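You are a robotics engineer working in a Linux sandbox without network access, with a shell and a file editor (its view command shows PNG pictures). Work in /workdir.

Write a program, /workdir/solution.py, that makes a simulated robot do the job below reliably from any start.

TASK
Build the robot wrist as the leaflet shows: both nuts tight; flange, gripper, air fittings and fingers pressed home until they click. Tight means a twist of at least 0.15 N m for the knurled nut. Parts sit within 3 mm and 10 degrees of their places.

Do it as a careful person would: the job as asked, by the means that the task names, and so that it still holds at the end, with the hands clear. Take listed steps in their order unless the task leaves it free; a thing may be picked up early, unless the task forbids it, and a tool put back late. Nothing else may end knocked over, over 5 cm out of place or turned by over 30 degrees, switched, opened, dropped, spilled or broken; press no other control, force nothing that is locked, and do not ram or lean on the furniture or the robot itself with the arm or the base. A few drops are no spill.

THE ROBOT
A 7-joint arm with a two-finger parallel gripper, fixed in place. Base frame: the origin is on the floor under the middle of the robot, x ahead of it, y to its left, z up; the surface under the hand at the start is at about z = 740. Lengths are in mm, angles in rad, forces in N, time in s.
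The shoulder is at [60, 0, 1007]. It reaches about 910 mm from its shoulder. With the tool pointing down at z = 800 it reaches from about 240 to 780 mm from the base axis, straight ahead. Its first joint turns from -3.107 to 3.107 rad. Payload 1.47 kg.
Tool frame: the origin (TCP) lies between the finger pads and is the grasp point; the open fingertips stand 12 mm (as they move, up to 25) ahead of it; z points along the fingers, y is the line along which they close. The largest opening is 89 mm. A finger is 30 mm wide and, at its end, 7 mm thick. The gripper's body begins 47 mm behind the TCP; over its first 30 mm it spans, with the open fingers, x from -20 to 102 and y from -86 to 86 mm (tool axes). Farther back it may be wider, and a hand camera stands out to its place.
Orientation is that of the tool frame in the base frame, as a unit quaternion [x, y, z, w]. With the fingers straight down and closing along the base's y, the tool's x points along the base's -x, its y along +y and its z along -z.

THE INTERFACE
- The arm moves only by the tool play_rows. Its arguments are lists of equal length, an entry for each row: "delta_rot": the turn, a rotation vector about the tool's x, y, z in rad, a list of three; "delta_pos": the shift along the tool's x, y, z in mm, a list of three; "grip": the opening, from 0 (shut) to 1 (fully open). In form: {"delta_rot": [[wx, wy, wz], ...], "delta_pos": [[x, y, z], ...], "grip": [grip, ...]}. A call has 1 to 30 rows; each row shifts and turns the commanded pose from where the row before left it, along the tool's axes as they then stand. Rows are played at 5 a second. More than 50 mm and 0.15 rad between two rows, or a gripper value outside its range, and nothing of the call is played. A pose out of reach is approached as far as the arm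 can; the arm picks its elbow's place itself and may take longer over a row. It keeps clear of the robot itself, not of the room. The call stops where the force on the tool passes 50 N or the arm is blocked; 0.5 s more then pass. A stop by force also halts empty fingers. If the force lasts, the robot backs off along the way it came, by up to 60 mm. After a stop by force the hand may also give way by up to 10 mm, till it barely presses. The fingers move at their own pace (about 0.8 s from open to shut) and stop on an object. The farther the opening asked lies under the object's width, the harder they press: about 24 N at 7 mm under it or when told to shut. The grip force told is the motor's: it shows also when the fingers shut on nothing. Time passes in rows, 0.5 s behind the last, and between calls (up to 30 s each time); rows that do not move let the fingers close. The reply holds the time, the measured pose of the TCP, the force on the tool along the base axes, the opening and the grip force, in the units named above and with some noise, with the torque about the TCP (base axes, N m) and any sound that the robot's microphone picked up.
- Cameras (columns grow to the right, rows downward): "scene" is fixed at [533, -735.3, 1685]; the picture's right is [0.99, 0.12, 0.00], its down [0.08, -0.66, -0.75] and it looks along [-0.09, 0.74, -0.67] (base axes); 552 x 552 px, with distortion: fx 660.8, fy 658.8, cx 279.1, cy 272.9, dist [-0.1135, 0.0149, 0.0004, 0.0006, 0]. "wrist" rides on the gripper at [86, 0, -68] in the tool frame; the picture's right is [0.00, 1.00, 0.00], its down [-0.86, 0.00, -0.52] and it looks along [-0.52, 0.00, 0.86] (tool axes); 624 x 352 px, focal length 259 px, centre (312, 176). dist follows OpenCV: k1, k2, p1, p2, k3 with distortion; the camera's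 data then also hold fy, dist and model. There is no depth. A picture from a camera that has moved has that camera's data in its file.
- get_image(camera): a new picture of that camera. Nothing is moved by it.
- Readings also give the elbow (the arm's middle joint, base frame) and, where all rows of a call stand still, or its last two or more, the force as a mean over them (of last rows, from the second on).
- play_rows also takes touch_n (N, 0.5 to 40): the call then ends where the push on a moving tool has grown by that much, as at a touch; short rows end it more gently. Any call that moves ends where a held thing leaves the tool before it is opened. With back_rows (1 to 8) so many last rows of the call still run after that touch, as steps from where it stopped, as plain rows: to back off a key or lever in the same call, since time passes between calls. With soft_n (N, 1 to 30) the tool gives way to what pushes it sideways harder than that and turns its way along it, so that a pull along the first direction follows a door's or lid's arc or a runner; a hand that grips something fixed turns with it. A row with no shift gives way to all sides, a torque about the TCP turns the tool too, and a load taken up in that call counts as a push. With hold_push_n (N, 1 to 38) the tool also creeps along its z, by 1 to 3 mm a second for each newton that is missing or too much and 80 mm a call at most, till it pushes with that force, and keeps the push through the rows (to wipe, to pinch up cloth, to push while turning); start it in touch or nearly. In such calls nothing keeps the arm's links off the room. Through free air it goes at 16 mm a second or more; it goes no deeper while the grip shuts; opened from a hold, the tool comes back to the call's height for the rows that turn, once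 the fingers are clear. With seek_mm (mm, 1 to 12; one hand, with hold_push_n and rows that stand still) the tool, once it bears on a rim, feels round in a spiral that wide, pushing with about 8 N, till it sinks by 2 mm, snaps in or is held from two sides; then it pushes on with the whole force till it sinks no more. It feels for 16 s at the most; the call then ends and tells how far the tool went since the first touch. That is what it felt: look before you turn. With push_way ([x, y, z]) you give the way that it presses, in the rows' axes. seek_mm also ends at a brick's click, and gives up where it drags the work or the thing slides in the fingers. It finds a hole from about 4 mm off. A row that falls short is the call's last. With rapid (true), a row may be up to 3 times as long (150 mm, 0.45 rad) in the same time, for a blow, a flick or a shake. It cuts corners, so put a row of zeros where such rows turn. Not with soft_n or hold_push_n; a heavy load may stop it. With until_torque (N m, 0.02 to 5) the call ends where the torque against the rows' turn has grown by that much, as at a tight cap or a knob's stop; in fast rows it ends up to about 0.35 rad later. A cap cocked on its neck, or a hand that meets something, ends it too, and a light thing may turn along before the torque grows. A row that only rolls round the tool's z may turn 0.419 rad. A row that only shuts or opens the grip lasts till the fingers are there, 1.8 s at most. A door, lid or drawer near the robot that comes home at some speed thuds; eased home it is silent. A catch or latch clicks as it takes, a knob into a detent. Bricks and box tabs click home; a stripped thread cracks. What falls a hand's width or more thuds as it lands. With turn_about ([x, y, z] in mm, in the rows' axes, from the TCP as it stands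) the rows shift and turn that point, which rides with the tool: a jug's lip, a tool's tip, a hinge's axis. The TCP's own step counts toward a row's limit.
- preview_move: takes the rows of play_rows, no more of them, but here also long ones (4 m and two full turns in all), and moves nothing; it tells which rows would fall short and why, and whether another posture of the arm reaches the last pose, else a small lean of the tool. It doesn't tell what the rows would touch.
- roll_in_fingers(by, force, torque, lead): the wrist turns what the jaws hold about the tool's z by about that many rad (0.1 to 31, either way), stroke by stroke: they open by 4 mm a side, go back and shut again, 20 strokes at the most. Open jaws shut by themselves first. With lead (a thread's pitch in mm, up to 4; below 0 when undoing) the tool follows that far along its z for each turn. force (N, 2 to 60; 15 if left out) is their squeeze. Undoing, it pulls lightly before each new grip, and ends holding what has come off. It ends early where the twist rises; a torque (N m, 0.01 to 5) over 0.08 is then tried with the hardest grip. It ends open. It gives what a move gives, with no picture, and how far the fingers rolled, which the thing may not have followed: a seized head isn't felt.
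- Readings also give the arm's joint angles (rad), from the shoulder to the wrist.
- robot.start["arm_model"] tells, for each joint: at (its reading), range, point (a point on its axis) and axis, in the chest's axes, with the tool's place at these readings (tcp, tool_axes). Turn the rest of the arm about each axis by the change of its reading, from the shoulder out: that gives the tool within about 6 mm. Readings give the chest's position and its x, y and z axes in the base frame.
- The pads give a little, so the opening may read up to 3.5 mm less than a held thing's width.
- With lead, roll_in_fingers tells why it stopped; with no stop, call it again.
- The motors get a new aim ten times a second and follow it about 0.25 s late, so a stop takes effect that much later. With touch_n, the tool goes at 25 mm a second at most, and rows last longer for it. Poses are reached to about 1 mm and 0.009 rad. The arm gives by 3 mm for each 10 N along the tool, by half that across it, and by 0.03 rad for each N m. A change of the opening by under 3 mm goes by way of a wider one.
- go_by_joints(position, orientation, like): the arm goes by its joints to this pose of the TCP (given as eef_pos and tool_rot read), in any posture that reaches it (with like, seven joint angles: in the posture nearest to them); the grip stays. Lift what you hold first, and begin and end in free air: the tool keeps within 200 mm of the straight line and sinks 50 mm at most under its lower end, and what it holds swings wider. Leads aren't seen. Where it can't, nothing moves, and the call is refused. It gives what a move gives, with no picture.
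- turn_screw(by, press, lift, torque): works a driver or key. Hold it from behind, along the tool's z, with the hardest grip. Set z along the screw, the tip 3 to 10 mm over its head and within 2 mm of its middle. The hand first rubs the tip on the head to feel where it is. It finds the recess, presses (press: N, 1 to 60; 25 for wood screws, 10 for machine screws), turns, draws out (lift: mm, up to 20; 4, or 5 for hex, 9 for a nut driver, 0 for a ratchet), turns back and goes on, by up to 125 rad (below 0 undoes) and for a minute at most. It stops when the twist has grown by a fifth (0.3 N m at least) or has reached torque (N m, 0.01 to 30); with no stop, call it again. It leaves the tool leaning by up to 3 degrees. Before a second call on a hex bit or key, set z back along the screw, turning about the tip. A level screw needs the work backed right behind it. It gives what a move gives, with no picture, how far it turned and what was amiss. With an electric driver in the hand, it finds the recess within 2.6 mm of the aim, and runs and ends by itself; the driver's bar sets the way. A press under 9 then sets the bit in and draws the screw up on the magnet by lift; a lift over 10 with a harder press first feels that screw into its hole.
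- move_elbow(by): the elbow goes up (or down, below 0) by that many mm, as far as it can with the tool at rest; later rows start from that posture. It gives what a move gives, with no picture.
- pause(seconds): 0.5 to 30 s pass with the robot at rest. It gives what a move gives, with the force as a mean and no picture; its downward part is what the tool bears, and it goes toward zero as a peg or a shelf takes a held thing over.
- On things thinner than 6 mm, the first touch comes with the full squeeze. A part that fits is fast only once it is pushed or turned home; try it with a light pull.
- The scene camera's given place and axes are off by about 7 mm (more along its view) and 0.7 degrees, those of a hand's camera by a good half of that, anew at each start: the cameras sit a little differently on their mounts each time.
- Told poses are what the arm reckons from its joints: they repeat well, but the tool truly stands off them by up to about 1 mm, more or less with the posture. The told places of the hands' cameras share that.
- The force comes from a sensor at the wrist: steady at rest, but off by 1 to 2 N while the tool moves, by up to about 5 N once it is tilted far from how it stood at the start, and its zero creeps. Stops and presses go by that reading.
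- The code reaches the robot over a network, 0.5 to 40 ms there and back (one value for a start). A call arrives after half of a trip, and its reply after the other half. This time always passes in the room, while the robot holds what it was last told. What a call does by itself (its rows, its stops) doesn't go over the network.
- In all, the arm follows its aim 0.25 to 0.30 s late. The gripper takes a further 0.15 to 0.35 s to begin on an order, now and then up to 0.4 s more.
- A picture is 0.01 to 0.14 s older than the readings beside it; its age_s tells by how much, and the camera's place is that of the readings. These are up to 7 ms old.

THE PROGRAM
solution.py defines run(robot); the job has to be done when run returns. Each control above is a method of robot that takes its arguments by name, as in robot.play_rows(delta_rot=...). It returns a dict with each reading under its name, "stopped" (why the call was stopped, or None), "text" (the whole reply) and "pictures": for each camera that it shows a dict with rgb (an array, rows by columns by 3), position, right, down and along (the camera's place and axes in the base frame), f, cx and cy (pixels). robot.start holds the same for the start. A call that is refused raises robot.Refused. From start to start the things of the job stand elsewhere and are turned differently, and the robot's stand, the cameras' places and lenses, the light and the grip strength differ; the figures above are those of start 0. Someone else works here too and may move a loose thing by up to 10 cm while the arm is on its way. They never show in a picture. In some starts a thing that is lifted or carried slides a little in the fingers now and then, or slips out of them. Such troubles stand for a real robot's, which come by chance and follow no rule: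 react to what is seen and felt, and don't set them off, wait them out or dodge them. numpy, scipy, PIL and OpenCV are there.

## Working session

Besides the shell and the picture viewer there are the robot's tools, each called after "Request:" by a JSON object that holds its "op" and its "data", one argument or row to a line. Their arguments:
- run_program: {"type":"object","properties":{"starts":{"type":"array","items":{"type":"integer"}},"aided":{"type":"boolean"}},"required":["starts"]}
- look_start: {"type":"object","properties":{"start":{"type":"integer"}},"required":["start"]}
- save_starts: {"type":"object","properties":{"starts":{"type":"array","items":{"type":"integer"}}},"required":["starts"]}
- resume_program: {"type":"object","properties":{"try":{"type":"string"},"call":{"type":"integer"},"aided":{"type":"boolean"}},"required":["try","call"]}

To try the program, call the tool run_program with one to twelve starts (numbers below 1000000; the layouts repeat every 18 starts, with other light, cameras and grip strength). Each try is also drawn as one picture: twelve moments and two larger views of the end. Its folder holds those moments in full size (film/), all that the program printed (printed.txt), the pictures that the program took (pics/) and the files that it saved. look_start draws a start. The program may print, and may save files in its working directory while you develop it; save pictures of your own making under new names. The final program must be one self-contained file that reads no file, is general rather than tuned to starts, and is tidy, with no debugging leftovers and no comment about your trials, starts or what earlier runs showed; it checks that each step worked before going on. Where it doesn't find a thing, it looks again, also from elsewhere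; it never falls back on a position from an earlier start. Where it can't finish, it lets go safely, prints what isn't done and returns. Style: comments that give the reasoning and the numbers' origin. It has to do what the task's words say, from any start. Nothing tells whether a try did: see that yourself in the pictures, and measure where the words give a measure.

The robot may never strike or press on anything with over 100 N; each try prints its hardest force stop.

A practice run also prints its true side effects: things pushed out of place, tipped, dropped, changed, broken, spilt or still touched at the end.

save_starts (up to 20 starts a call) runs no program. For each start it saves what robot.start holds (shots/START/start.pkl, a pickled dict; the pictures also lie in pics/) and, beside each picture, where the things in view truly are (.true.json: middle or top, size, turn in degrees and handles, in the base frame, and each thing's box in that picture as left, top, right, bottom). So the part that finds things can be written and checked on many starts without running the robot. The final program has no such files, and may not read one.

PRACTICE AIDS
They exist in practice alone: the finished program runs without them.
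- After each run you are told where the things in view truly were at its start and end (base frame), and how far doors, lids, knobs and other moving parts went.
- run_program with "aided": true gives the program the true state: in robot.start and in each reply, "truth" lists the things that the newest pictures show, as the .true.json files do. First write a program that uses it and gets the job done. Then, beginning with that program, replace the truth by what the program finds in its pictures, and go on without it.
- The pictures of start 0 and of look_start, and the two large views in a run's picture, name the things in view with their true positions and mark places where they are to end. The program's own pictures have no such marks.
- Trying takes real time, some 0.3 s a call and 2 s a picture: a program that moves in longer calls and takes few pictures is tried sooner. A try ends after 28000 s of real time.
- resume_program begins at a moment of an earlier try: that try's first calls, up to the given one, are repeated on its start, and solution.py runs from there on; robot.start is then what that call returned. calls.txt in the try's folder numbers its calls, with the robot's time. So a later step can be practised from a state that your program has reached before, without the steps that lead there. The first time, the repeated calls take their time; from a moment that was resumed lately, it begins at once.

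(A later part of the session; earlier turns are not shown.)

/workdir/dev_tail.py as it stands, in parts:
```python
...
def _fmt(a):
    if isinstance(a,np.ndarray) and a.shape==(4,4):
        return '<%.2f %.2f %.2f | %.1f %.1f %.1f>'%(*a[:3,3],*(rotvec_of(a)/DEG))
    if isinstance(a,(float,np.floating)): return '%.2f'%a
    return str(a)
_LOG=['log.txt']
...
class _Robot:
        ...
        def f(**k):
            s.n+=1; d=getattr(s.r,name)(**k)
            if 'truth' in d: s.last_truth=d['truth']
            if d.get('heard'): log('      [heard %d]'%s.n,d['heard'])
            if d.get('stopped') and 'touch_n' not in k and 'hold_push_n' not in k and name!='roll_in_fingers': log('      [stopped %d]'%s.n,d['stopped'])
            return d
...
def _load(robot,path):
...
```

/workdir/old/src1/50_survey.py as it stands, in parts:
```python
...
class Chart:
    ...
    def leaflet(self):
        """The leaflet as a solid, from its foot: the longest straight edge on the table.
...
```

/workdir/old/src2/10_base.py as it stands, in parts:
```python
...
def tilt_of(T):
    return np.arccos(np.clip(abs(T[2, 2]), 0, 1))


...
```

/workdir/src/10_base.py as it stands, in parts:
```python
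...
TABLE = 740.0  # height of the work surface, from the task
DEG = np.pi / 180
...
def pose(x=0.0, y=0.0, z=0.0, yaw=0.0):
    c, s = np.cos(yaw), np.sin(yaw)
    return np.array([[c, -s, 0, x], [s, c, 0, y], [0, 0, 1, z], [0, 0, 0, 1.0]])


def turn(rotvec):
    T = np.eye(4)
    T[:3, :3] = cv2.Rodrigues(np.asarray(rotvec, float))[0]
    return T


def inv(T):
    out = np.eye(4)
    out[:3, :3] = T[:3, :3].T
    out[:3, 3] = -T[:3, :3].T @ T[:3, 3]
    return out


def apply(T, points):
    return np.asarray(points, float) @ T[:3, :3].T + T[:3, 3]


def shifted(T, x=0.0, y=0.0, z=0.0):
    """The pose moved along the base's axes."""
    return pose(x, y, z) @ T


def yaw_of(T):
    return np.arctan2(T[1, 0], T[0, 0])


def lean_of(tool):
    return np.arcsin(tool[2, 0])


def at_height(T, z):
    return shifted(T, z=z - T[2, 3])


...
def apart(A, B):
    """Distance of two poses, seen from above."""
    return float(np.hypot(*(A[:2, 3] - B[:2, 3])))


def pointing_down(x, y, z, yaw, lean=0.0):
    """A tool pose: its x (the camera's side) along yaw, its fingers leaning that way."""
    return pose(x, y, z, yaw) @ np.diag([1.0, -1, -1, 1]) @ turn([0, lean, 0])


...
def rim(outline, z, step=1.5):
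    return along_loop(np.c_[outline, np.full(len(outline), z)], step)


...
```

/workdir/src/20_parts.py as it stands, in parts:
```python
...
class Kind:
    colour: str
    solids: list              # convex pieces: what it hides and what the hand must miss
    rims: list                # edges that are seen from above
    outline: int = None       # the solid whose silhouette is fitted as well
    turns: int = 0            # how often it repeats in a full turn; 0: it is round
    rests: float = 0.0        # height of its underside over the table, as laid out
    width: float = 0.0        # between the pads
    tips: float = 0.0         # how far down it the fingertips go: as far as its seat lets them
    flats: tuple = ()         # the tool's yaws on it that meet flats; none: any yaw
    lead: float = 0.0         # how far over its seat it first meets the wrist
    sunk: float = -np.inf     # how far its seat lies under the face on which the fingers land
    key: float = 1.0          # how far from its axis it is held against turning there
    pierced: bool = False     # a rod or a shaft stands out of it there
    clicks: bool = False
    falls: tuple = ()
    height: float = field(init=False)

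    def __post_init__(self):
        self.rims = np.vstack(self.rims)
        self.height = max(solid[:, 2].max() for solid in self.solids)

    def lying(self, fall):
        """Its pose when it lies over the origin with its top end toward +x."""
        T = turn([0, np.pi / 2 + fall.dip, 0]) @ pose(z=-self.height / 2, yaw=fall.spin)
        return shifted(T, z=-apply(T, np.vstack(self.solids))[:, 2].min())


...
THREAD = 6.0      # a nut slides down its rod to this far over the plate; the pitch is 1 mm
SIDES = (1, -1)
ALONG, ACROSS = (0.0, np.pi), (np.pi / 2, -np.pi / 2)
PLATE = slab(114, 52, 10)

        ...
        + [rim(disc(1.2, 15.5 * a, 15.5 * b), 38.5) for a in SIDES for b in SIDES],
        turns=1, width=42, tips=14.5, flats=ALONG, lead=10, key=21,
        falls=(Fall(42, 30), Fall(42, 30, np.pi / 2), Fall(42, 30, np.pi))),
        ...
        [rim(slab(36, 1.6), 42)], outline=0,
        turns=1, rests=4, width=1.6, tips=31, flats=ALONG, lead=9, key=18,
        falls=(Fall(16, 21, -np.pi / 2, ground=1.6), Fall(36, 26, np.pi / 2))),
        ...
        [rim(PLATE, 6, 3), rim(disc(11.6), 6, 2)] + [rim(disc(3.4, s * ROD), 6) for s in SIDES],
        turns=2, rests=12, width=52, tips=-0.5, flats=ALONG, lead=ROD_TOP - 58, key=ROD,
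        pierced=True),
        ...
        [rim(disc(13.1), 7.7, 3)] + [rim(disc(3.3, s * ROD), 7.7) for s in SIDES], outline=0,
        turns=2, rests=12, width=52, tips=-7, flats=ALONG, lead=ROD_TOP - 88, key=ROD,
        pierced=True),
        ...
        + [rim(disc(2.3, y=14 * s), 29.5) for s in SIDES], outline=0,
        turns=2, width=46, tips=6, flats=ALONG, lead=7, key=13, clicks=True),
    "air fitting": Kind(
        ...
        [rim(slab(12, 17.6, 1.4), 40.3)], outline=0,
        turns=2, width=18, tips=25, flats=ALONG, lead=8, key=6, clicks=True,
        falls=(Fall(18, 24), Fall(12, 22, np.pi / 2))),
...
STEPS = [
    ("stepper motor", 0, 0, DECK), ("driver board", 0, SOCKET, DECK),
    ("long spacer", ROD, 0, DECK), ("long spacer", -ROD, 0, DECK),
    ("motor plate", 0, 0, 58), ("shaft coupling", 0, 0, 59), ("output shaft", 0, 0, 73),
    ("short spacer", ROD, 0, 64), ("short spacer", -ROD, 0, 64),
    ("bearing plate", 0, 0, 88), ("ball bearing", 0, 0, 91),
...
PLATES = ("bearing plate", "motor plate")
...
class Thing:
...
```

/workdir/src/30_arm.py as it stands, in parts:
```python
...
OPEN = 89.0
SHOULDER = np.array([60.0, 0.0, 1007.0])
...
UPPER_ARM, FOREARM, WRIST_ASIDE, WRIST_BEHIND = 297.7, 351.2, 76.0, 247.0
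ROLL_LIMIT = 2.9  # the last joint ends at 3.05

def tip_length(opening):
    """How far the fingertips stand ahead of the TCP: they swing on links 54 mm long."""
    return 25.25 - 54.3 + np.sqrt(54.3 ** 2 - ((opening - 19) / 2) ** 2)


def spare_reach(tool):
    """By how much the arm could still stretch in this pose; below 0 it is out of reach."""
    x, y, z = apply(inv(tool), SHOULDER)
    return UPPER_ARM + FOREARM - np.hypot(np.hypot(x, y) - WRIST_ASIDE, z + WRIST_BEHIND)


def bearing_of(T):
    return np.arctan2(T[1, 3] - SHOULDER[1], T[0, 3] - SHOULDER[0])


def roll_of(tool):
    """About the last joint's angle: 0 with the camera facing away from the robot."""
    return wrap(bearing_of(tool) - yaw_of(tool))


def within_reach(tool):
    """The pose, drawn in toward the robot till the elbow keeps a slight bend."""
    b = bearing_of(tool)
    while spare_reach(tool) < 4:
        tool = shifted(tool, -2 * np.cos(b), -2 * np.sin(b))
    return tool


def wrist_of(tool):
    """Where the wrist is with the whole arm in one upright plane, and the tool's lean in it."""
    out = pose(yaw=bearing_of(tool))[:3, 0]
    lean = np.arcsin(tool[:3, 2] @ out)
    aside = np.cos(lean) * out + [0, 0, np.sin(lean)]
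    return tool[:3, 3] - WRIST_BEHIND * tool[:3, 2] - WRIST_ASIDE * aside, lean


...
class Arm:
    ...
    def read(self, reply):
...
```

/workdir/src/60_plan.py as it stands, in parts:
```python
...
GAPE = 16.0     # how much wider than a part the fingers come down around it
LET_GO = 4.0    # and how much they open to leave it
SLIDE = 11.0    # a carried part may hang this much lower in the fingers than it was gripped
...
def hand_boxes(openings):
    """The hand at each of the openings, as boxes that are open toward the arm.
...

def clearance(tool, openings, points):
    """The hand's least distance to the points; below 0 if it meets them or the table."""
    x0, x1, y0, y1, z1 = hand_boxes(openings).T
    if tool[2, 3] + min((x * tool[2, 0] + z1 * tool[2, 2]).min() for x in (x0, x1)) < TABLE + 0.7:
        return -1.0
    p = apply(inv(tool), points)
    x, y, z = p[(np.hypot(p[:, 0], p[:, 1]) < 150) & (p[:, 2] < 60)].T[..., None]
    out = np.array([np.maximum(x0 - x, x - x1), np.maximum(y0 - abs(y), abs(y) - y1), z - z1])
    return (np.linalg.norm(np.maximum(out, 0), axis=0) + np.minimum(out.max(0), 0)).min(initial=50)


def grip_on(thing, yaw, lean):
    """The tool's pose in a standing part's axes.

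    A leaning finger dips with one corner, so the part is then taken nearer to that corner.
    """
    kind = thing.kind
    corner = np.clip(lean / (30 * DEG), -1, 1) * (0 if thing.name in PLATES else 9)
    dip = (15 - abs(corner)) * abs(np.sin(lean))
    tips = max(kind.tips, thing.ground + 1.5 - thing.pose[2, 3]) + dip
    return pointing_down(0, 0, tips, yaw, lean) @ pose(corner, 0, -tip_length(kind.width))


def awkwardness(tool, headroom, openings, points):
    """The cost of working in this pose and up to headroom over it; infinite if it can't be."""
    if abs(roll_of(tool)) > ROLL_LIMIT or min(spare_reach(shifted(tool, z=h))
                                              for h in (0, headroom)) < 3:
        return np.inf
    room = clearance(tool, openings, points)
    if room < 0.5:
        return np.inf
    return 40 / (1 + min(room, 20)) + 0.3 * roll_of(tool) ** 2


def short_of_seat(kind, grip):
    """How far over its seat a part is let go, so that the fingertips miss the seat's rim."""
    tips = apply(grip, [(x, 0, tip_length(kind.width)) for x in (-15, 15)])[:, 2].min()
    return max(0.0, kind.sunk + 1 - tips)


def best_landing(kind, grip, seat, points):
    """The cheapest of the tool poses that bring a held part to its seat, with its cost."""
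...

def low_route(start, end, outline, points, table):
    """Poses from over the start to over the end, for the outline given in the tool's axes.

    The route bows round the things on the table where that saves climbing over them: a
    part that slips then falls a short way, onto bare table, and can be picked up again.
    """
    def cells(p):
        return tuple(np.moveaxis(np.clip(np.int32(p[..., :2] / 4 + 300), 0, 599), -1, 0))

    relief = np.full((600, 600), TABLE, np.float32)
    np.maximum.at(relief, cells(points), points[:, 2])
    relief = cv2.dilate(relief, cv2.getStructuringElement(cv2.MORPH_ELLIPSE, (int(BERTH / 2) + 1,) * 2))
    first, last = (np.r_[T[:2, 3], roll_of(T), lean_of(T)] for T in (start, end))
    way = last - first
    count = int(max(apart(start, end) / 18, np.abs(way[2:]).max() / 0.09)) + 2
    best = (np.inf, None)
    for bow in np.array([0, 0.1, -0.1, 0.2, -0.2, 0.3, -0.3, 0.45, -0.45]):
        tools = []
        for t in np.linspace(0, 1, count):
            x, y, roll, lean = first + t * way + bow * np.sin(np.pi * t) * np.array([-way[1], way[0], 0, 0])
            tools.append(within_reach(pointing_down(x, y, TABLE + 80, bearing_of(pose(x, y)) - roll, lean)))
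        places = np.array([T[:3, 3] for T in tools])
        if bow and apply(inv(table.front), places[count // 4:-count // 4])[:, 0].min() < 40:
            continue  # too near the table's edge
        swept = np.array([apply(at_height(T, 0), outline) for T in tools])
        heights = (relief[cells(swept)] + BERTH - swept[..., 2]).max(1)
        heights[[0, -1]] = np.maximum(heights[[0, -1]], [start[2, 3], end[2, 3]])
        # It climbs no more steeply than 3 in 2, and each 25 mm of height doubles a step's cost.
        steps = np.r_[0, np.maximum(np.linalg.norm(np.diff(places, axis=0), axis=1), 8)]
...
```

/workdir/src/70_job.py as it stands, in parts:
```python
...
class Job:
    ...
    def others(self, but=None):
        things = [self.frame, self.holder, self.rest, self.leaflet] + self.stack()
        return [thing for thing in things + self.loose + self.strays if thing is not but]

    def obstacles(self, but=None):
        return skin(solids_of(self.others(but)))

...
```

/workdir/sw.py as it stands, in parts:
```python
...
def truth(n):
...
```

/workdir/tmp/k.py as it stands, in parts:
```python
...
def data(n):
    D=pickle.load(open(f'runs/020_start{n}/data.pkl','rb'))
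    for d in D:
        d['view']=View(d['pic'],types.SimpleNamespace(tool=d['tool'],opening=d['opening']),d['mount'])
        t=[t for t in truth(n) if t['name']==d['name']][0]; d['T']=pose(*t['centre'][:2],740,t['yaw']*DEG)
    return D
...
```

```bash
cd /workdir && cat tplan.py sw.py lg.sh tsurvey.py; ls runs | tail -30
```

```text
# offline: is there a grip and a route for every step, in each surveyed layout?
import glob,sys,time,types
exec('\n'.join(open(f).read() for f in sorted(glob.glob('/workdir/src/*.py')))+open('dev_tail.py').read())
_LOG[0]='tmp/tp.log'
class R: Refused=Exception; start=None
for f in sys.argv[1:]:
    job,k=_load(R,f); out=[]; t0=time.time()
    for name,x,y,z in STEPS:
        th=next(t for t in job.loose if t.name==name); kind=th.kind; pts=job.obstacles(but=th); seat=job.frame.pose@pose(x,y,z)
        g=best_grip(th,seat,pts); job.loose.remove(th)
        if g is None: out.append(name+' NONE')
        else:
            c,tool=best_landing(kind,g,seat,pts); job.held,job.grip=th,g
            r=low_route(th.pose@g,job.aloft(tool),np.vstack([hand_points([kind.width]),apply(inv(g),skin(kind.solids))]),pts,job.table); job.held=None
            h=np.array([(T@inv(g))[2,3]-TABLE for T in r])
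            out.append('%s%s l%.0f r%.0f/%.1f n%d h%.0f'%(name.split()[0][:2],name.split()[1][0],lean_of(g)/DEG,clearance(th.pose@g,(kind.width,kind.width+GAPE),pts),clearance(shifted(tool,z=short_of_seat(kind,g)),(kind.width,kind.width+LET_GO),pts),len(r),np.median(h)))
        job.built.append(Thing(name,pose(x,y,z-(THREAD if 'nut' in name else 0))))
    print(f,'%.0fs'%(time.time()-t0),' | '.join(out))
import glob,json,pickle,cv2,numpy as np,types
def load_src(upto='99'):
    ns={}
    exec('\n'.join(open(f).read() for f in sorted(glob.glob('/workdir/src/*.py')) if f.split('/')[-1][:2]<=upto),ns)
    return ns
def view_of(ns,png,opening=0,mount=np.zeros(6)):
    j=json.load(open(png[:-4]+'.json')); j['rgb']=cv2.imread(png)[:,:,::-1].copy()
    C=np.eye(4); C[:3,:3]=np.array([j['right'],j['down'],j['along']]).T; C[:3,3]=j['position']
    M=np.eye(4); a=np.arcsin(.5176); M[:3,:3]=np.array([[0,1,0],[-np.cos(a),0,-np.sin(a)],[-np.sin(a),0,np.cos(a)]]).T; M[:3,3]=[86,0,-68]
    return ns['View'](j,types.SimpleNamespace(tool=C@np.linalg.inv(M),opening=opening),mount)
def sweep(ns,n):
    d=f'runs/016_start{n}' if 0<n<9 else f'runs/017_start{n}'
    return [view_of(ns,f) for f in sorted(glob.glob(d+'/pics/*_wrist.png'))[1:10]]
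def truth(n):
    out={}
    L=[]
    for m in (n,n+18):
        for f in glob.glob(f'shots/{m}/pics/*.true.json'): L+=json.load(open(f))['things']
    for f in glob.glob(f'runs/017_start{n}/sweep.pkl'):
        for v in pickle.load(open(f,'rb'))['views']: L+=v['truth']
    for t in L: out[t['name'],round(t['centre'][0]),round(t['centre'][1])]=t
    return list(out.values())
def pic_of(d):
    """call number -> picture file"""
    calls=[int(l.split()[0]) for l in open(d+'/calls.txt') if 'get_image' in l]
    pics=sorted(f for f in glob.glob(d+'/pics/*.png') if not f.split('/')[-1].startswith('000'))
    return dict(zip(calls,pics))
def rectify(ns,view,T,z,half,size=300):
    g=(np.arange(size)+.5)/size*2*half-half
    P=np.dstack([*np.meshgrid(g,-g),np.full((size,size),z)])
    return ns['sample'](view.rgb[:,:,::-1].copy(),view.project(ns['apply'](T,P)))
#!/bin/bash
grep -vE "large|leaflet <|settled" $1/log.txt | sed -E 's/ \[\[.*//; s/\| -?0\.0 -?0\.0 /| /g; s/ -?0\.00 \|/ |/g; s/^ +/ /' | cut -c1-${2:-170}
import sys,time,os
from sw import *
ns={}; exec('\n'.join(open(f).read() for f in sorted(glob.glob('/workdir/src/*.py'))+['dev_tail.py']),ns); globals().update(ns)
ns['_LOG'][0]='tmp/ts.log'; open('tmp/ts.log','w')
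ims=[]
for d in sys.argv[1:]:
    n=int(d.split('start')[1].strip('/'))
    st=pickle.load(open(sorted(glob.glob(d+'/state*.pkl'))[-1],'rb'))
    job=Job(types.SimpleNamespace(start=st['reply'])); job.mount=st['job']['mount'][1]; job.table=Table(**st['job']['table'][1]); job.sweeps=1
    job.views=[view_of(ns,f,0,job.mount) for f in sorted(glob.glob(d+'/pics/*_wrist.png'))[1:12]]
    t0=time.time(); job.take_stock(); dt=time.time()-t0
    T=truth(n%18); out=[]
    for f in job.loose:
        e=[np.hypot(*(f.pose[:2,3]-t['centre'][:2])) for t in T if t['name']==f.name]
        if e and min(e)>6.5 and f.name not in('air fitting','gripper finger'): out.append('%s off %.0f'%(f.name,min(e)))
    print(n,'%.0fs'%dt,'miss',job.miss,out,'strays',[s.name for s in job.strays],'least %.2f'%min(getattr(t,'share',1) for t in job.loose))
    ims.append(cv2.resize(job.chart_im,(380,630)))
ims+=[ims[0]*0]*(-len(ims)%5 if len(ims)>5 else 0); cv2.imwrite('tmp/a.png',np.vstack([np.hstack(ims[i:i+5]) for i in range(0,min(len(ims),10),5)]))
016_start5
016_start6
016_start7
016_start8
017_start0
017_start10
017_start11
017_start12
017_start13
017_start14
017_start15
017_start16
017_start17
017_start9
018_start0
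018_start14
018_start16
018_start9
019_start0
019_start14
019_start16
019_start9
020_start1
020_start2
020_start3
020_start4
020_start5
020_start6
020_start7
020_start8
```

```bash
cd /workdir && cat > tmp/dbg1.py <<'EOF'
import glob,sys,time,types
exec('\n'.join(open(f).read() for f in sorted(glob.glob('/workdir/src/*.py')))+open('dev_tail.py').read())
_LOG[0]='tmp/tp.log'
class R: Refused=Exception; start=None
for n,name in ((1,'gripper body'),(6,'gripper finger'),(8,'bearing plate'),(3,'gripper finger')):
    job,k=_load(R,f'runs/020_start{n}/state00.pkl')
    for nm,x,y,z in STEPS:
        if nm==name: break
        th=next(t for t in job.loose if t.name==nm); job.loose.remove(th)
        job.built.append(Thing(nm,pose(x,y,z-(THREAD if 'nut' in nm else 0))))
    print('layout',n,'frame',_fmt(job.frame.pose),'leaflet',_fmt(job.leaflet.pose))
    for th in [t for t in job.loose if t.name==name]:
        kind=th.kind; pts=job.obstacles(but=th); seat=job.frame.pose@pose(x,y,z)
        print(name,_fmt(th.pose),'r',np.hypot(*(th.pose[:2,3]-SHOULDER[:2])),'near',[(o.name,round(apart(o.pose,th.pose))) for o in job.others(th) if o and apart(o.pose,th.pose)<150])
        for lean in np.arange(-32,33,8)*DEG:
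            row=[]
            for yaw in kind.flats:
                g=grip_on(th,yaw,lean); T=th.pose@g
                row.append('roll %4.0f reach %4.0f room %5.1f'%(roll_of(T)/DEG,spare_reach(shifted(T,z=30)),clearance(T,(kind.width,kind.width+GAPE),pts)))
            print('  lean %3.0f'%(lean/DEG),' | '.join(row),' seat',best_landing(kind,g,seat,pts)[0])
EOF
python3 tmp/dbg1.py; python3 -c "
import cv2,numpy as np,glob
ims=[cv2.resize(cv2.imread(sorted(glob.glob(f'/workdir/runs/020_start{n}/chart*.png'))[0]),(380,630)) for n in (1,6,8,3)]
cv2.imwrite('/workdir/tmp/a.png',np.hstack(ims))"
```

```text
layout 1 frame <478.35 206.23 740.00 | 0.0 0.0 -23.5> leaflet <664.63 349.64 740.00 | 0.0 0.0 44.5>
gripper body <498.06 567.34 740.00 | 0.0 0.0 72.0> r 716.7782564185234 near []
  lean -32 roll  -20 reach -133 room  -2.8 | roll  160 reach  124 room -15.5  seat 5.061338378977827
  lean -24 roll  -20 reach  -98 room  -5.1 | roll  160 reach   99 room -15.1  seat 4.911760512588528
  lean -16 roll  -20 reach  -63 room  -6.4 | roll  160 reach   71 room -16.7  seat 4.767663813985107
  lean  -8 roll  -20 reach  -28 room  -9.2 | roll  160 reach   40 room -14.4  seat 4.665791397653906
  lean   0 roll  -20 reach    7 room -12.0 | roll  160 reach    7 room -12.0  seat 5.336823903662594
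  lean   8 roll  -20 reach   40 room -14.4 | roll  160 reach  -28 room  -9.2  seat 4.66732555281266
  lean  16 roll  -20 reach   71 room -16.7 | roll  160 reach  -63 room  -6.4  seat 4.770860742380599
  lean  24 roll  -20 reach   99 room -15.1 | roll  160 reach  -98 room  -5.1  seat 4.916871889785053
  lean  32 roll  -20 reach  124 room -15.5 | roll  160 reach -133 room  -2.8  seat 5.069595364331962
layout 6 frame <521.59 388.27 740.00 | 0.0 0.0 -43.6> leaflet <595.98 529.85 740.00 | 0.0 0.0 48.0>
gripper finger <434.60 764.50 740.00 | 0.0 0.0 90.0> r 851.3403428374847 near []
  lean -32 roll  -26 reach -263 room  16.4 | roll  154 reach  -15 room -17.4  seat 3.479429892234876
  lean -24 roll  -26 reach -229 room  12.4 | roll  154 reach  -39 room -15.3  seat 3.8001665825205895
  lean -16 roll  -26 reach -196 room   9.3 | roll  154 reach  -67 room -11.8  seat 4.3908832440906576
  lean  -8 roll  -26 reach -162 room   5.5 | roll  154 reach  -97 room  -5.2  seat 5.79063230660973
  lean   0 roll  -26 reach -129 room   1.5 | roll  154 reach -129 room   1.5  seat 10.612535454411827
  lean   8 roll  -26 reach  -97 room  -5.2 | roll  154 reach -162 room   5.5  seat 6.061584180363472
  lean  16 roll  -26 reach  -67 room -11.8 | roll  154 reach -196 room   9.3  seat 4.665554428015724
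  lean  24 roll  -26 reach  -39 room -15.3 | roll  154 reach -229 room  12.4  seat 4.078980932083261
  lean  32 roll  -26 reach  -15 room -17.4 | roll  154 reach -263 room  16.4  seat 3.7645628168622496
gripper finger <82.52 680.82 740.00 | 0.0 0.0 90.0> r 681.1952593091554 near []
  lean -32 roll   -2 reach -107 room  50.0 | roll  178 reach  169 room  50.0  seat 3.479429892234876
  lean -24 roll   -2 reach  -71 room  50.0 | roll  178 reach  141 room  50.0  seat 3.8001665825205895
  lean -16 roll   -2 reach  -34 room  50.0 | roll  178 reach  110 room  50.0  seat 4.3908832440906576
  lean  -8 roll   -2 reach    4 room  50.0 | roll  178 reach   76 room  50.0  seat 5.79063230660973
  lean   0 roll   -2 reach   41 room  50.0 | roll  178 reach   41 room  50.0  seat 10.612535454411827
  lean   8 roll   -2 reach   76 room  50.0 | roll  178 reach    4 room  50.0  seat 6.061584180363472
  lean  16 roll   -2 reach  110 room  50.0 | roll  178 reach  -34 room  50.0  seat 4.665554428015724
  lean  24 roll   -2 reach  141 room  50.0 | roll  178 reach  -71 room  50.0  seat 4.078980932083261
  lean  32 roll   -2 reach  169 room  50.0 | roll  178 reach -107 room  50.0  seat 3.7645628168622496
layout 8 frame <524.42 314.24 740.00 | 0.0 0.0 36.1> leaflet <631.40 495.12 740.00 | 0.0 0.0 47.9>
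bearing plate <768.47 209.86 752.00 | 0.0 0.0 112.4> r 738.9019505492214 near [('plate rest', 38)]
  lean -32 roll  -95 reach  -13 room   2.3 | roll   83 reach  -43 room   2.3  seat inf
  lean -24 roll  -95 reach  -11 room   2.0 | roll   83 reach  -34 room   2.7  seat 2.272755998298755
  lean -16 roll  -95 reach  -11 room   2.1 | roll   84 reach  -26 room   2.7  seat 2.294384926045463
  lean  -8 roll  -96 reach  -12 room   2.1 | roll   84 reach  -20 room   2.4  seat 2.301629002358709
  lean   0 roll  -96 reach  -15 room   2.0 | roll   84 reach  -15 room   2.0  seat 2.3016332439170233
  lean   8 roll  -96 reach  -20 room   2.4 | roll   84 reach  -12 room   2.1  seat 2.301637557684266
  lean  16 roll  -96 reach  -26 room   2.7 | roll   85 reach  -11 room   2.1  seat 2.294401873312284
  lean  24 roll  -97 reach  -34 room   2.7 | roll   85 reach  -11 room   2.0  seat 2.272781013378886
  lean  32 roll  -97 reach  -43 room   2.3 | roll   85 reach  -13 room   2.3  seat 2.24884966124568
layout 3 frame <654.70 222.09 740.00 | -0.0 -0.0 -122.2> leaflet <785.19 356.83 740.00 | 0.0 0.0 40.8>
gripper finger <559.83 149.36 740.00 | 0.0 0.0 120.0> r 521.6713635720918 near [('frame', 120), ('stepper motor', 120), ('driver board', 112), ('long spacer', 78), ('motor plate', 120), ('shaft coupling', 120), ('output shaft', 120), ('short spacer', 78), ('bearing plate', 120), ('ball bearing', 120), ('knurled nut', 78), ('tool flange', 120), ('gripper body', 120), ('air fitting', 125), ('air fitting', 115)]
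  lean -32 roll -103 reach  216 room  -5.8 | roll   76 reach  152 room  -1.9  seat 4.699940794248184
  lean -24 roll -103 reach  215 room  -7.3 | roll   76 reach  166 room  -3.6  seat 5.020901645757663
  lean -16 roll -103 reach  212 room  -8.8 | roll   76 reach  178 room  -6.0  seat 5.611752668171897
  lean  -8 roll -103 reach  206 room  -9.6 | roll   77 reach  190 room  -9.6  seat 7.011613875976453
  lean   0 roll -103 reach  199 room  -9.6 | roll   77 reach  199 room  -9.6  seat 10.134403348614105
  lean   8 roll -103 reach  190 room  -9.6 | roll   77 reach  206 room  -9.6  seat 5.314550744901253
  lean  16 roll -104 reach  178 room  -6.0 | roll   77 reach  212 room  -8.8  seat 3.9169790629067003
  lean  24 roll -104 reach  166 room  -3.6 | roll   77 reach  215 room  -7.3  seat 3.3286883164033885
  lean  32 roll -104 reach  152 room  -1.9 | roll   77 reach  216 room  -5.8  seat 3.0116521670258507
gripper finger <264.20 484.65 740.00 | 0.0 0.0 150.0> r 525.9103559271025 near []
  lean -32 roll  -82 reach  162 room  50.0 | roll   97 reach  197 room  29.1  seat 4.699940794248184
  lean -24 roll  -82 reach  173 room  50.0 | roll   97 reach  199 room  44.8  seat 5.020901645757663
  lean -16 roll  -83 reach  182 room  50.0 | roll   97 reach  200 room  50.0  seat 5.611752668171897
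  lean  -8 roll  -83 reach  189 room  50.0 | roll   97 reach  198 room  50.0  seat 7.011613875976453
  lean   0 roll  -83 reach  195 room  50.0 | roll   97 reach  195 room  50.0  seat 10.134403348614105
  lean   8 roll  -83 reach  198 room  50.0 | roll   97 reach  189 room  50.0  seat 5.314550744901253
  lean  16 roll  -83 reach  200 room  50.0 | roll   97 reach  182 room  50.0  seat 3.9169790629067003
  lean  24 roll  -83 reach  199 room  50.0 | roll   98 reach  173 room  50.0  seat 3.3286883164033885
  lean  32 roll  -83 reach  197 room  50.0 | roll   98 reach  162 room  50.0  seat 3.0116521670258507
```

View /workdir/tmp/a.png

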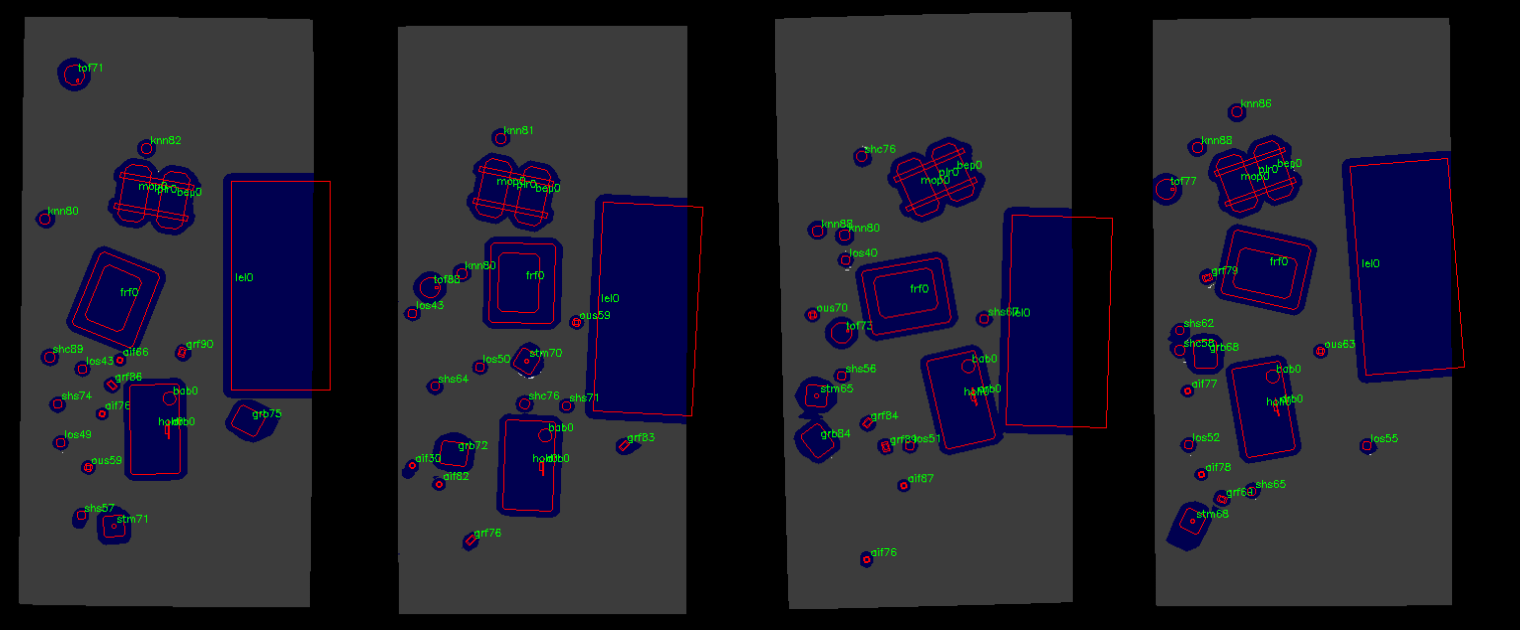

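```bash
cd /workdir && python3 - <<'EOF'
from sw import *
import numpy as np
for n in range(18):
    T=truth(n)
    L=[t for t in T if 'leaflet' in t['name']]
    far=sorted([(round(np.hypot(t['centre'][0]-60,t['centre'][1])),t['name'],t.get('yaw'),round(np.degrees(np.arctan2(t['centre'][1],t['centre'][0]-60)))) for t in T if 'leaflet' not in t['name']],reverse=True)
    print(n,[f for f in far if f[0]>700])
print([t for t in truth(6) if 'finger' in t['name'] or 'leaf' in t['name']])
EOF
cat runs/020_start6/calls.txt | head -5; ls runs/020_start6 runs/020_start6/pics | head -40
```

```text
0 [(710, 'output shaft', -24.0, 62)]
1 [(718, 'gripper body', -109.0, 52)]
2 [(782, 'knurled nut', -160.0, 11)]
3 [(787, 'long spacer', 5.0, 52), (780, 'knurled nut', 161.0, -3), (756, 'bearing plate', -65.0, 7)]
4 [(753, 'output shaft', 151.0, 88), (723, 'long spacer', 113.0, 60), (713, 'short spacer', 154.0, 80)]
5 [(715, 'knurled nut', -125.0, 6), (705, 'output shaft', 120.0, 60)]
6 [(716, 'short spacer', 40.0, 61), (714, 'driver board', -43.0, 71), (710, 'output shaft', 144.0, 47)]
7 [(780, 'short spacer', 176.0, 82), (711, 'driver board', -48.0, 67)]
8 [(741, 'bearing plate', -66.0, 16), (706, 'short spacer', -173.0, 40)]
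9 [(750, 'knurled nut', -20.0, 6), (724, 'long spacer', -138.0, 62)]
10 [(744, 'long spacer', 6.0, 56), (721, 'knurled nut', 4.0, -9)]
11 []
12 [(729, 'bearing plate', -40.0, 26), (722, 'gripper finger', 112.0, 53)]
13 [(705, 'knurled nut', 100.0, 15)]
14 []
15 []
16 [(827, 'knurled nut', 81.0, 4), (737, 'bearing plate', -27.0, 19), (721, 'long spacer', -50.0, 57), (706, 'wrist frame', -58.0, 33)]
17 []
[]
1 0.0 s get_image
2 2.6 s play_rows
3 4.9 s go_by_joints
4 5.8 s play_rows
5 5.8 s get_image
runs/020_start6:
calls.txt
chart1.png
data.pkl
film
film.png
log.txt
pics
printed.txt
solution.py
state00.pkl

runs/020_start6/pics:
000_scene.json
000_scene.png
000_wrist.json
000_wrist.png
001_scene.json
001_scene.png
006_wrist.json
006_wrist.png
009_wrist.json
009_wrist.png
013_wrist.json
013_wrist.png
016_wrist.json
016_wrist.png
020_wrist.json
020_wrist.png
023_wrist.json
023_wrist.png
027_wrist.json
027_wrist.png
030_wrist.json
030_wrist.png
033_wrist.json
033_wrist.png
037_wrist.json
037_wrist.png
040_wrist.json
```

Request:
{"op": "look_start", "data": {
  "start": 6
}}

```text
t: 0.0
eef_pos: [333.0, 272.7, 1130.9]
tool_rot: [0.0, 1.0, 0.0, 0.0]
force: [0.0, 0.0, 0.0]
ft_torque: [0.0, 0.0, 0.0]
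opening: 88.8
grasp_force: 0.0
joint angles: [0.724, -0.29, 0.051, 1.868, 0.014, 1.564, -2.37]
elbow: [33.1, -19.9, 1302.9]
chest position: [0.1, 0.0, 1006.9]
chest axes: [[1.0, 0.0, 0.0], [0.0, 1.0, 0.0], [0.0, 0.0, 1.0]]
pictures: runs/021_start6/pics/000_scene.png, runs/021_start6/pics/000_wrist.png
```

```bash
cd /workdir && cat runs/020_start6/printed.txt | head; cat runs/020_start6/log.txt | cut -c1-150| head -70; python3 - <<'EOF'
import pickle,glob
d=pickle.load(open('runs/020_start6/data.pkl','rb'))
print(type(d), len(d)); 
x=d[0] if isinstance(d,list) else d
print(x.keys() if hasattr(x,'keys') else [type(a) for a in x])
EOF
```

```text
   leaflet <593.14 541.16 740.00 | 0.0 0.0 46.5> 0.87
   large frame <522.53 394.03 740.00 | 0.0 0.0 135.0> 0.97
mount [ 2.54  5.42 -2.38] [-0.15  0.13 -0.25] 0.96
   leaflet <595.98 529.85 740.00 | 0.0 0.0 48.0> 0.87
   large frame <521.12 386.96 740.00 | 0.0 0.0 135.0> 0.98
   settled <521.59 388.27 740.00 | 0.0 0.0 -43.6> 0.95
   large holder <270.62 656.91 740.00 | 0.0 0.0 138.0> 0.96
   settled <271.22 658.13 740.00 | 0.0 0.0 -42.8> 0.89
   large bearing plate <659.78 279.57 740.00 | 0.0 0.0 147.0> 0.93
   large motor plate <615.99 213.08 740.00 | 0.0 0.0 147.0> 0.96
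STOCK missing [] strays [] least 0.30 cpu 27
track [ 0.01 -0.17 -0.2 ] [-0.09  0.23  0.3 ] [ 0.31  0.03 -0.3 ] [-0.59  0.13  1.  ] [-0.29  0.03  0.8 ] [-0.07 -0.15 -0.19]
   comp [0.21 0.33 0.6 ]
track [ 0.61 -0.37  0.4 ] [ 0.41 -0.07  0.7 ] [ 0.51 -0.17  0.1 ] [ 0.01 -0.47  0.4 ] [ 0.11 -0.67  0.6 ] [-0.    0.    0.13]
   comp [0.01 0.63 1.  ]
track [-0.09  0.03 -0.3 ] [ 0.11 -0.17  0.5 ] [ 0.01  0.13 -0.1 ] [-0.09 -0.37  0.7 ] [-0.19  0.03  0.7 ] [ 0.15  0.07 -0.2 ]
   comp [0.01 0.03 1.3 ]
elbow [  47.    -2.  1303.9] [ 0.21 -0.22  0.01  2.45  0.01  0.92  1.2 ] 194.50
      [  36.1  -12.2 1303.3] [ 1.11 -0.24  0.3   2.46  0.09  0.92 -1.28] 202.40
elbow [ 205.   34. 1264.] [ 0.23  0.35 -0.01  1.76  0.01  1.04  1.19] 209.40
      [ 154.9  139.9 1251.8] [ 0.75  0.47  0.8   1.74 -0.38  1.09 -0.95] 217.40
<class 'list'> 12
dict_keys(['tag', 'name', 'pose', 'pic', 'tool', 'opening', 'truth', 'mount'])
```

View /workdir/runs/021_start6/pics/000_scene.png

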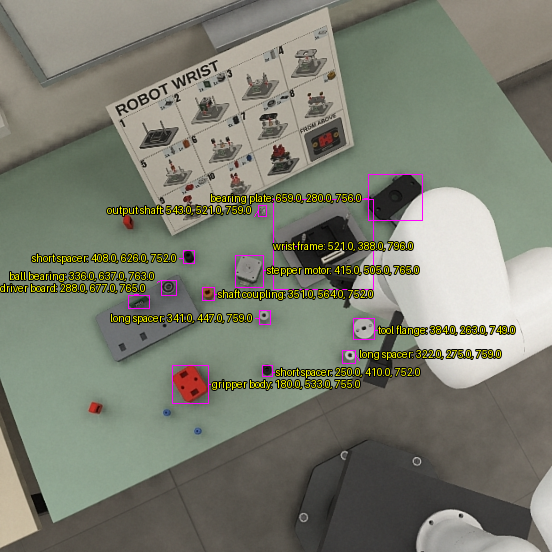

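```bash
cd /workdir && mkdir -p old/src3 && cp src/*.py old/src3/ && python3 - <<'EOF'
import re
def sub(f,a,b,n=1):
    s=open(f).read(); assert s.count(a)>=1,(f,a); open(f,'w').write(s.replace(a,b) if n==0 else s.replace(a,b,n))
f='src/10_base.py'
sub(f,'''def at_height(T, z):''','''def tilt_of(tool):
    return np.arctan2(-tool[2, 1], -tool[2, 2])


def at_height(T, z):''')
sub(f,'''def pointing_down(x, y, z, yaw, lean=0.0):
    """A tool pose: its x (the camera's side) along yaw, its fingers leaning that way."""
    return pose(x, y, z, yaw) @ np.diag([1.0, -1, -1, 1]) @ turn([0, lean, 0])''',
'''def pointing_down(x, y, z, yaw, lean=0.0, tilt=0.0):
    """A tool pose: its x (the camera's side) along yaw, its fingers leaning that way.

    The tilt is about that x; it sets one finger lower than the other.
    """
    return pose(x, y, z, yaw) @ np.diag([1.0, -1, -1, 1]) @ turn([0, lean, 0]) @ turn([tilt, 0, 0])''')
f='src/20_parts.py'
sub(f,'''    width: float = 0.0        # between the pads
''','''    width: float = 0.0        # between the pads, along its y
    length: float = None      # the same along its x, if it has flats
''')
sub(f,'''    flats: tuple = ()         # the tool's yaws on it that meet flats; none: any yaw
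''','')
sub(f,'''    def lying(self, fall):''','''    def span(self, grip):
        """Its size between the pads, for the tool posed so in its axes."""
        return abs(grip[1, 1]) * self.width + abs(grip[0, 1]) * self.length if self.length else self.width

    def lying(self, fall):''')
sub(f,"width=42, tips=14.5, flats=ALONG,","width=42, length=42, tips=14.5,")
sub(f,"width=1.6, tips=31, flats=ALONG,","width=1.6, length=36, tips=31,")
sub(f,"width=52, tips=-0.5, flats=ALONG,","width=52, length=114, tips=-0.5,")
sub(f,"width=52, tips=-7, flats=ALONG,","width=52, length=114, tips=-7,")
sub(f,"width=46, tips=6, flats=ALONG,","width=46, length=56, tips=6,")
sub(f,"width=18, tips=25, flats=ALONG,","width=18, length=12, tips=25,")
sub(f,"ALONG, ACROSS = (0.0, np.pi), (np.pi / 2, -np.pi / 2)\n","")
f='src/60_plan.py'
s=open(f).read()
a=s.index('def clearance('); b=s.index('def low_route(')
s=s[:a]+'''def clearance(tool, openings, points):
    """The least distance of hand and wrist to the points; below 0 if it meets them or the table."""
    x0, x1, y0, y1, z1 = hand_boxes(openings).T
    lowest = min((x * tool[2, 0] - y1 * abs(tool[2, 1]) + z1 * tool[2, 2]).min() for x in (x0, x1))
    wrist = wrist_of(tool)[0]
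    if min(tool[2, 3] + lowest, wrist[2] - WRIST_SIZE) < TABLE + 0.7:
        return -1.0
    room = np.linalg.norm(points - wrist, axis=1).min(initial=200) - WRIST_SIZE
    p = apply(inv(tool), points)
    x, y, z = p[(np.hypot(p[:, 0], p[:, 1]) < 150) & (p[:, 2] < 60)].T[..., None]
    out = np.array([np.maximum(x0 - x, x - x1), np.maximum(y0 - abs(y), abs(y) - y1), z - z1])
    return (np.linalg.norm(np.maximum(out, 0), axis=0) + np.minimum(out.max(0), 0)).min(initial=room)


def grip_on(thing, yaw, lean=0.0, tilt=0.0):
    """The tool's pose in a standing part's axes.

    A leaning finger dips with one corner, so the part is then taken nearer to that corner.
    """
    kind = thing.kind
    span = kind.span(pose(yaw=yaw))
    corner = np.clip(lean / (30 * DEG), -1, 1) * (0 if thing.name in PLATES else 9)
    dip = (15 - abs(corner)) * abs(np.sin(lean)) + (span / 2 + 10) * abs(np.sin(tilt))
    tips = max(kind.tips, thing.ground + 1.5 - thing.pose[2, 3]) + dip
    return pointing_down(0, 0, tips, yaw, lean, tilt) @ pose(corner, 0, -tip_length(min(span, OPEN)))


def awkwardness(tool, headroom, openings, points):
    """The cost of working in this pose and up to headroom over it; infinite if it can't be."""
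    reach = min(spare_reach(shifted(tool, z=h)) for h in (0, headroom))
    if abs(roll_of(tool)) > ROLL_LIMIT or reach < 3 or max(openings) > OPEN:
        return np.inf
    room = clearance(tool, openings, points)
    if room < 1:
        return np.inf
    return 40 / (1 + min(room, 20)) + 0.3 * roll_of(tool) ** 2


def short_of_seat(kind, grip):
    """How far over its seat a part is let go, so that the fingertips miss the seat's rim."""
    tips = apply(grip, [(x, 0, tip_length(kind.span(grip))) for x in (-15, 15)])[:, 2].min()
    return max(0.0, kind.sunk + 1 - tips)


def best_landing(kind, grip, seat, points):
    """The cheapest of the tool poses that bring a held part to its seat, with its cost."""
    count, short, span = kind.turns or 24, short_of_seat(kind, grip), kind.span(grip)
    tools = [seat @ pose(yaw=2 * np.pi * k / count) @ grip for k in range(count)]
    costs = [awkwardness(shifted(tool, z=short), kind.lead + SLIDE, (span, span + LET_GO), points)
             for tool in tools]
    return min(costs), tools[int(np.argmin(costs))]


def best_grip(thing, seat, points):
    """The grip that leaves most room where the thing stands and at its seat; None if none does.

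    The hand leans only as far as the arm's reach makes it. Without a seat the part is just
    to be fetched nearer, and the pads need not meet its flats.
    """
    kind, plate = thing.kind, thing.name in PLATES
    yaws = np.arange(24) * np.pi / 12 + bearing_of(thing.pose) - yaw_of(thing.pose)
    if kind.length:
        yaws = np.r_[np.arange(4) * np.pi / 2, yaws if seat is None and not plate else []]
    best = (np.inf, None)
    for size in np.arange(0, 57 if seat is None else 37, 4) * DEG:
        if best[0] < size / DEG:
            break
        # A thin plate stays level between tilted pads, so for it the hand may also tilt.
        slants = {(s * size, 0) for s in SIDES} | {(0, s * size / 2) for s in SIDES if plate}
        for slant in slants:
            at_seat = 0 if seat is None else None
            for yaw in yaws:
                grip = grip_on(thing, yaw, *slant)
                span = kind.span(grip)
                # The pads square a part best on its widest sides.
                cost = size / DEG + 8 * (abs(span - kind.width) > 1) + awkwardness(
                    thing.pose @ grip, 15, (span, span + GAPE), points)
                if cost < best[0]:
                    if seat is not None and (kind.turns or at_seat is None):
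                        at_seat = best_landing(kind, grip, seat, points)[0]
                    best = min(best, (cost + at_seat, grip), key=lambda pair: pair[0])
    return best[1]


'''+s[b:]
s=s.replace("np.r_[T[:2, 3], roll_of(T), lean_of(T)]","np.r_[T[:2, 3], roll_of(T), lean_of(T), tilt_of(T)]")
s=s.replace('''            x, y, roll, lean = first + t * way + bow * np.sin(np.pi * t) * np.array([-way[1], way[0], 0, 0])
            tools.append(within_reach(pointing_down(x, y, TABLE + 80, bearing_of(pose(x, y)) - roll, lean)))''',
'''            x, y, roll, *slant = first + t * way + bow * np.sin(np.pi * t) * np.r_[-way[1], way[0], 0, 0, 0]
            tools.append(within_reach(pointing_down(x, y, TABLE + 80, bearing_of(pose(x, y)) - roll, *slant)))''')
open(f,'w').write(s)
sub('src/30_arm.py',"ROLL_LIMIT = 2.9","WRIST_SIZE = 60.0  # a ball round the wrist that holds its housing\nROLL_LIMIT = 2.9")
EOF
cat > tplan.py <<'EOF'
# offline: is there a grip and a route for every step, in each surveyed layout?
import glob,sys,time,types
exec('\n'.join(open(f).read() for f in sorted(glob.glob('/workdir/src/*.py')))+open('dev_tail.py').read())
_LOG[0]='tmp/tp.log'
class R: Refused=Exception; start=None
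print(tilt_of(pointing_down(0,0,0,1,.3,.1)),lean_of(pointing_down(0,0,0,1,.3,.1)))
for f in sys.argv[1:]:
    job,k=_load(R,f); out=[]; t0=time.time()
    for name,x,y,z in STEPS:
        th=next(t for t in job.loose if t.name==name); kind=th.kind; pts=job.obstacles(but=th); seat=job.frame.pose@pose(x,y,z)
        g=best_grip(th,seat,pts); job.loose.remove(th); nm=name.split()[0][:2]+name.split()[1][0]
        if g is None:
            g=best_grip(th,None,pts)
            out.append(name+' NONE' if g is None else 'FETCH %s l%.0f roll %.0f r%.0f'%(nm,lean_of(g)/DEG,roll_of(th.pose@g)/DEG,clearance(th.pose@g,(kind.span(g),kind.span(g)+GAPE),pts)))
        else:
            c,tool=best_landing(kind,g,seat,pts); w=kind.span(g)
            r0,r1=clearance(th.pose@g,(w,w+GAPE),pts),clearance(shifted(tool,z=short_of_seat(kind,g)),(w,w+LET_GO),pts)
            if abs(lean_of(g))+abs(tilt_of(g))>.01 or r0<6 or abs(w-kind.width)>1: out.append('%s l%.0f t%.0f w%.0f r%.0f/%.1f'%(nm,lean_of(g)/DEG,tilt_of(g)/DEG,w,r0,r1))
        job.built.append(Thing(name,pose(x,y,z-(THREAD if 'nut' in name else 0))))
    print(f,'%.0fs'%(time.time()-t0),' | '.join(out))
EOF
python3 tplan.py runs/020_start[1-8]/state00.pkl
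```

```text
0.1 0.3
runs/020_start1/state00.pkl 2s mop l0 t-6 w52 r9/3.8 | bep l0 t-2 w52 r4/16.3 | bab l0 t-0 w26 r5/8.1 | grb l0 t-0 w56 r25/8.1 | aif l4 t-0 w12 r21/3.4 | aif l-4 t-0 w12 r13/3.4
runs/020_start2/state00.pkl 2s mop l0 t-6 w52 r9/3.8 | bep l0 t-2 w52 r4/16.3 | bab l0 t-0 w26 r5/8.2 | knn l16 t-0 w22 r14/8.1 | aif l-4 t-0 w12 r51/3.4
runs/020_start3/state00.pkl 2s los l16 t-0 w18 r84/5.2 | mop l0 t6 w52 r11/3.8 | shc l-4 t-0 w20 r2/4.3 | bep l0 t8 w51 r2/15.9 | bab l0 t-0 w26 r5/8.1 | knn l16 t-0 w22 r44/8.1 | aif l4 t-0 w12 r31/3.4 | aif l-4 t-0 w12 r65/3.4 | grf l16 t-0 w12 r5/3.1
runs/020_start4/state00.pkl 2s los l4 t-0 w18 r31/6.1 | mop l0 t6 w52 r12/3.8 | ous l8 t-0 w10 r53/7.0 | bep l0 t-2 w52 r4/16.3 | bab l0 t-0 w26 r5/8.1 | aif l4 t-0 w12 r28/3.4 | aif l-4 t-0 w12 r14/3.5 | grf l20 t-0 w18 r71/10.7
runs/020_start5/state00.pkl 2s mop l0 t-6 w52 r9/3.8 | bep l0 t-2 w52 r4/16.3 | bab l0 t-0 w26 r5/8.2 | aif l4 t-0 w12 r20/3.4 | aif l-4 t-0 w12 r49/3.4
runs/020_start6/state00.pkl 2s mop l0 t6 w52 r12/3.8 | bep l0 t-2 w52 r4/16.3 | bab l0 t-0 w26 r5/8.1 | aif l4 t-0 w12 r46/3.4 | aif l-4 t-0 w12 r140/3.4 | FETCH grf l44 roll 30 r12
runs/020_start7/state00.pkl 2s mop l0 t6 w52 r10/3.8 | shs l16 t-0 w18 r52/6.0 | bep l0 t-2 w52 r4/16.3 | bab l0 t-0 w26 r5/8.1 | aif l4 t-0 w12 r31/3.4 | aif l-4 t-0 w12 r46/3.4
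runs/020_start8/state00.pkl 2s mop l0 t-6 w52 r10/3.8 | bep l0 t4 w52 r2/16.3 | bab l0 t-0 w26 r5/8.2 | aif l4 t-0 w12 r39/3.4 | aif l4 t-0 w12 r140/3.5
```

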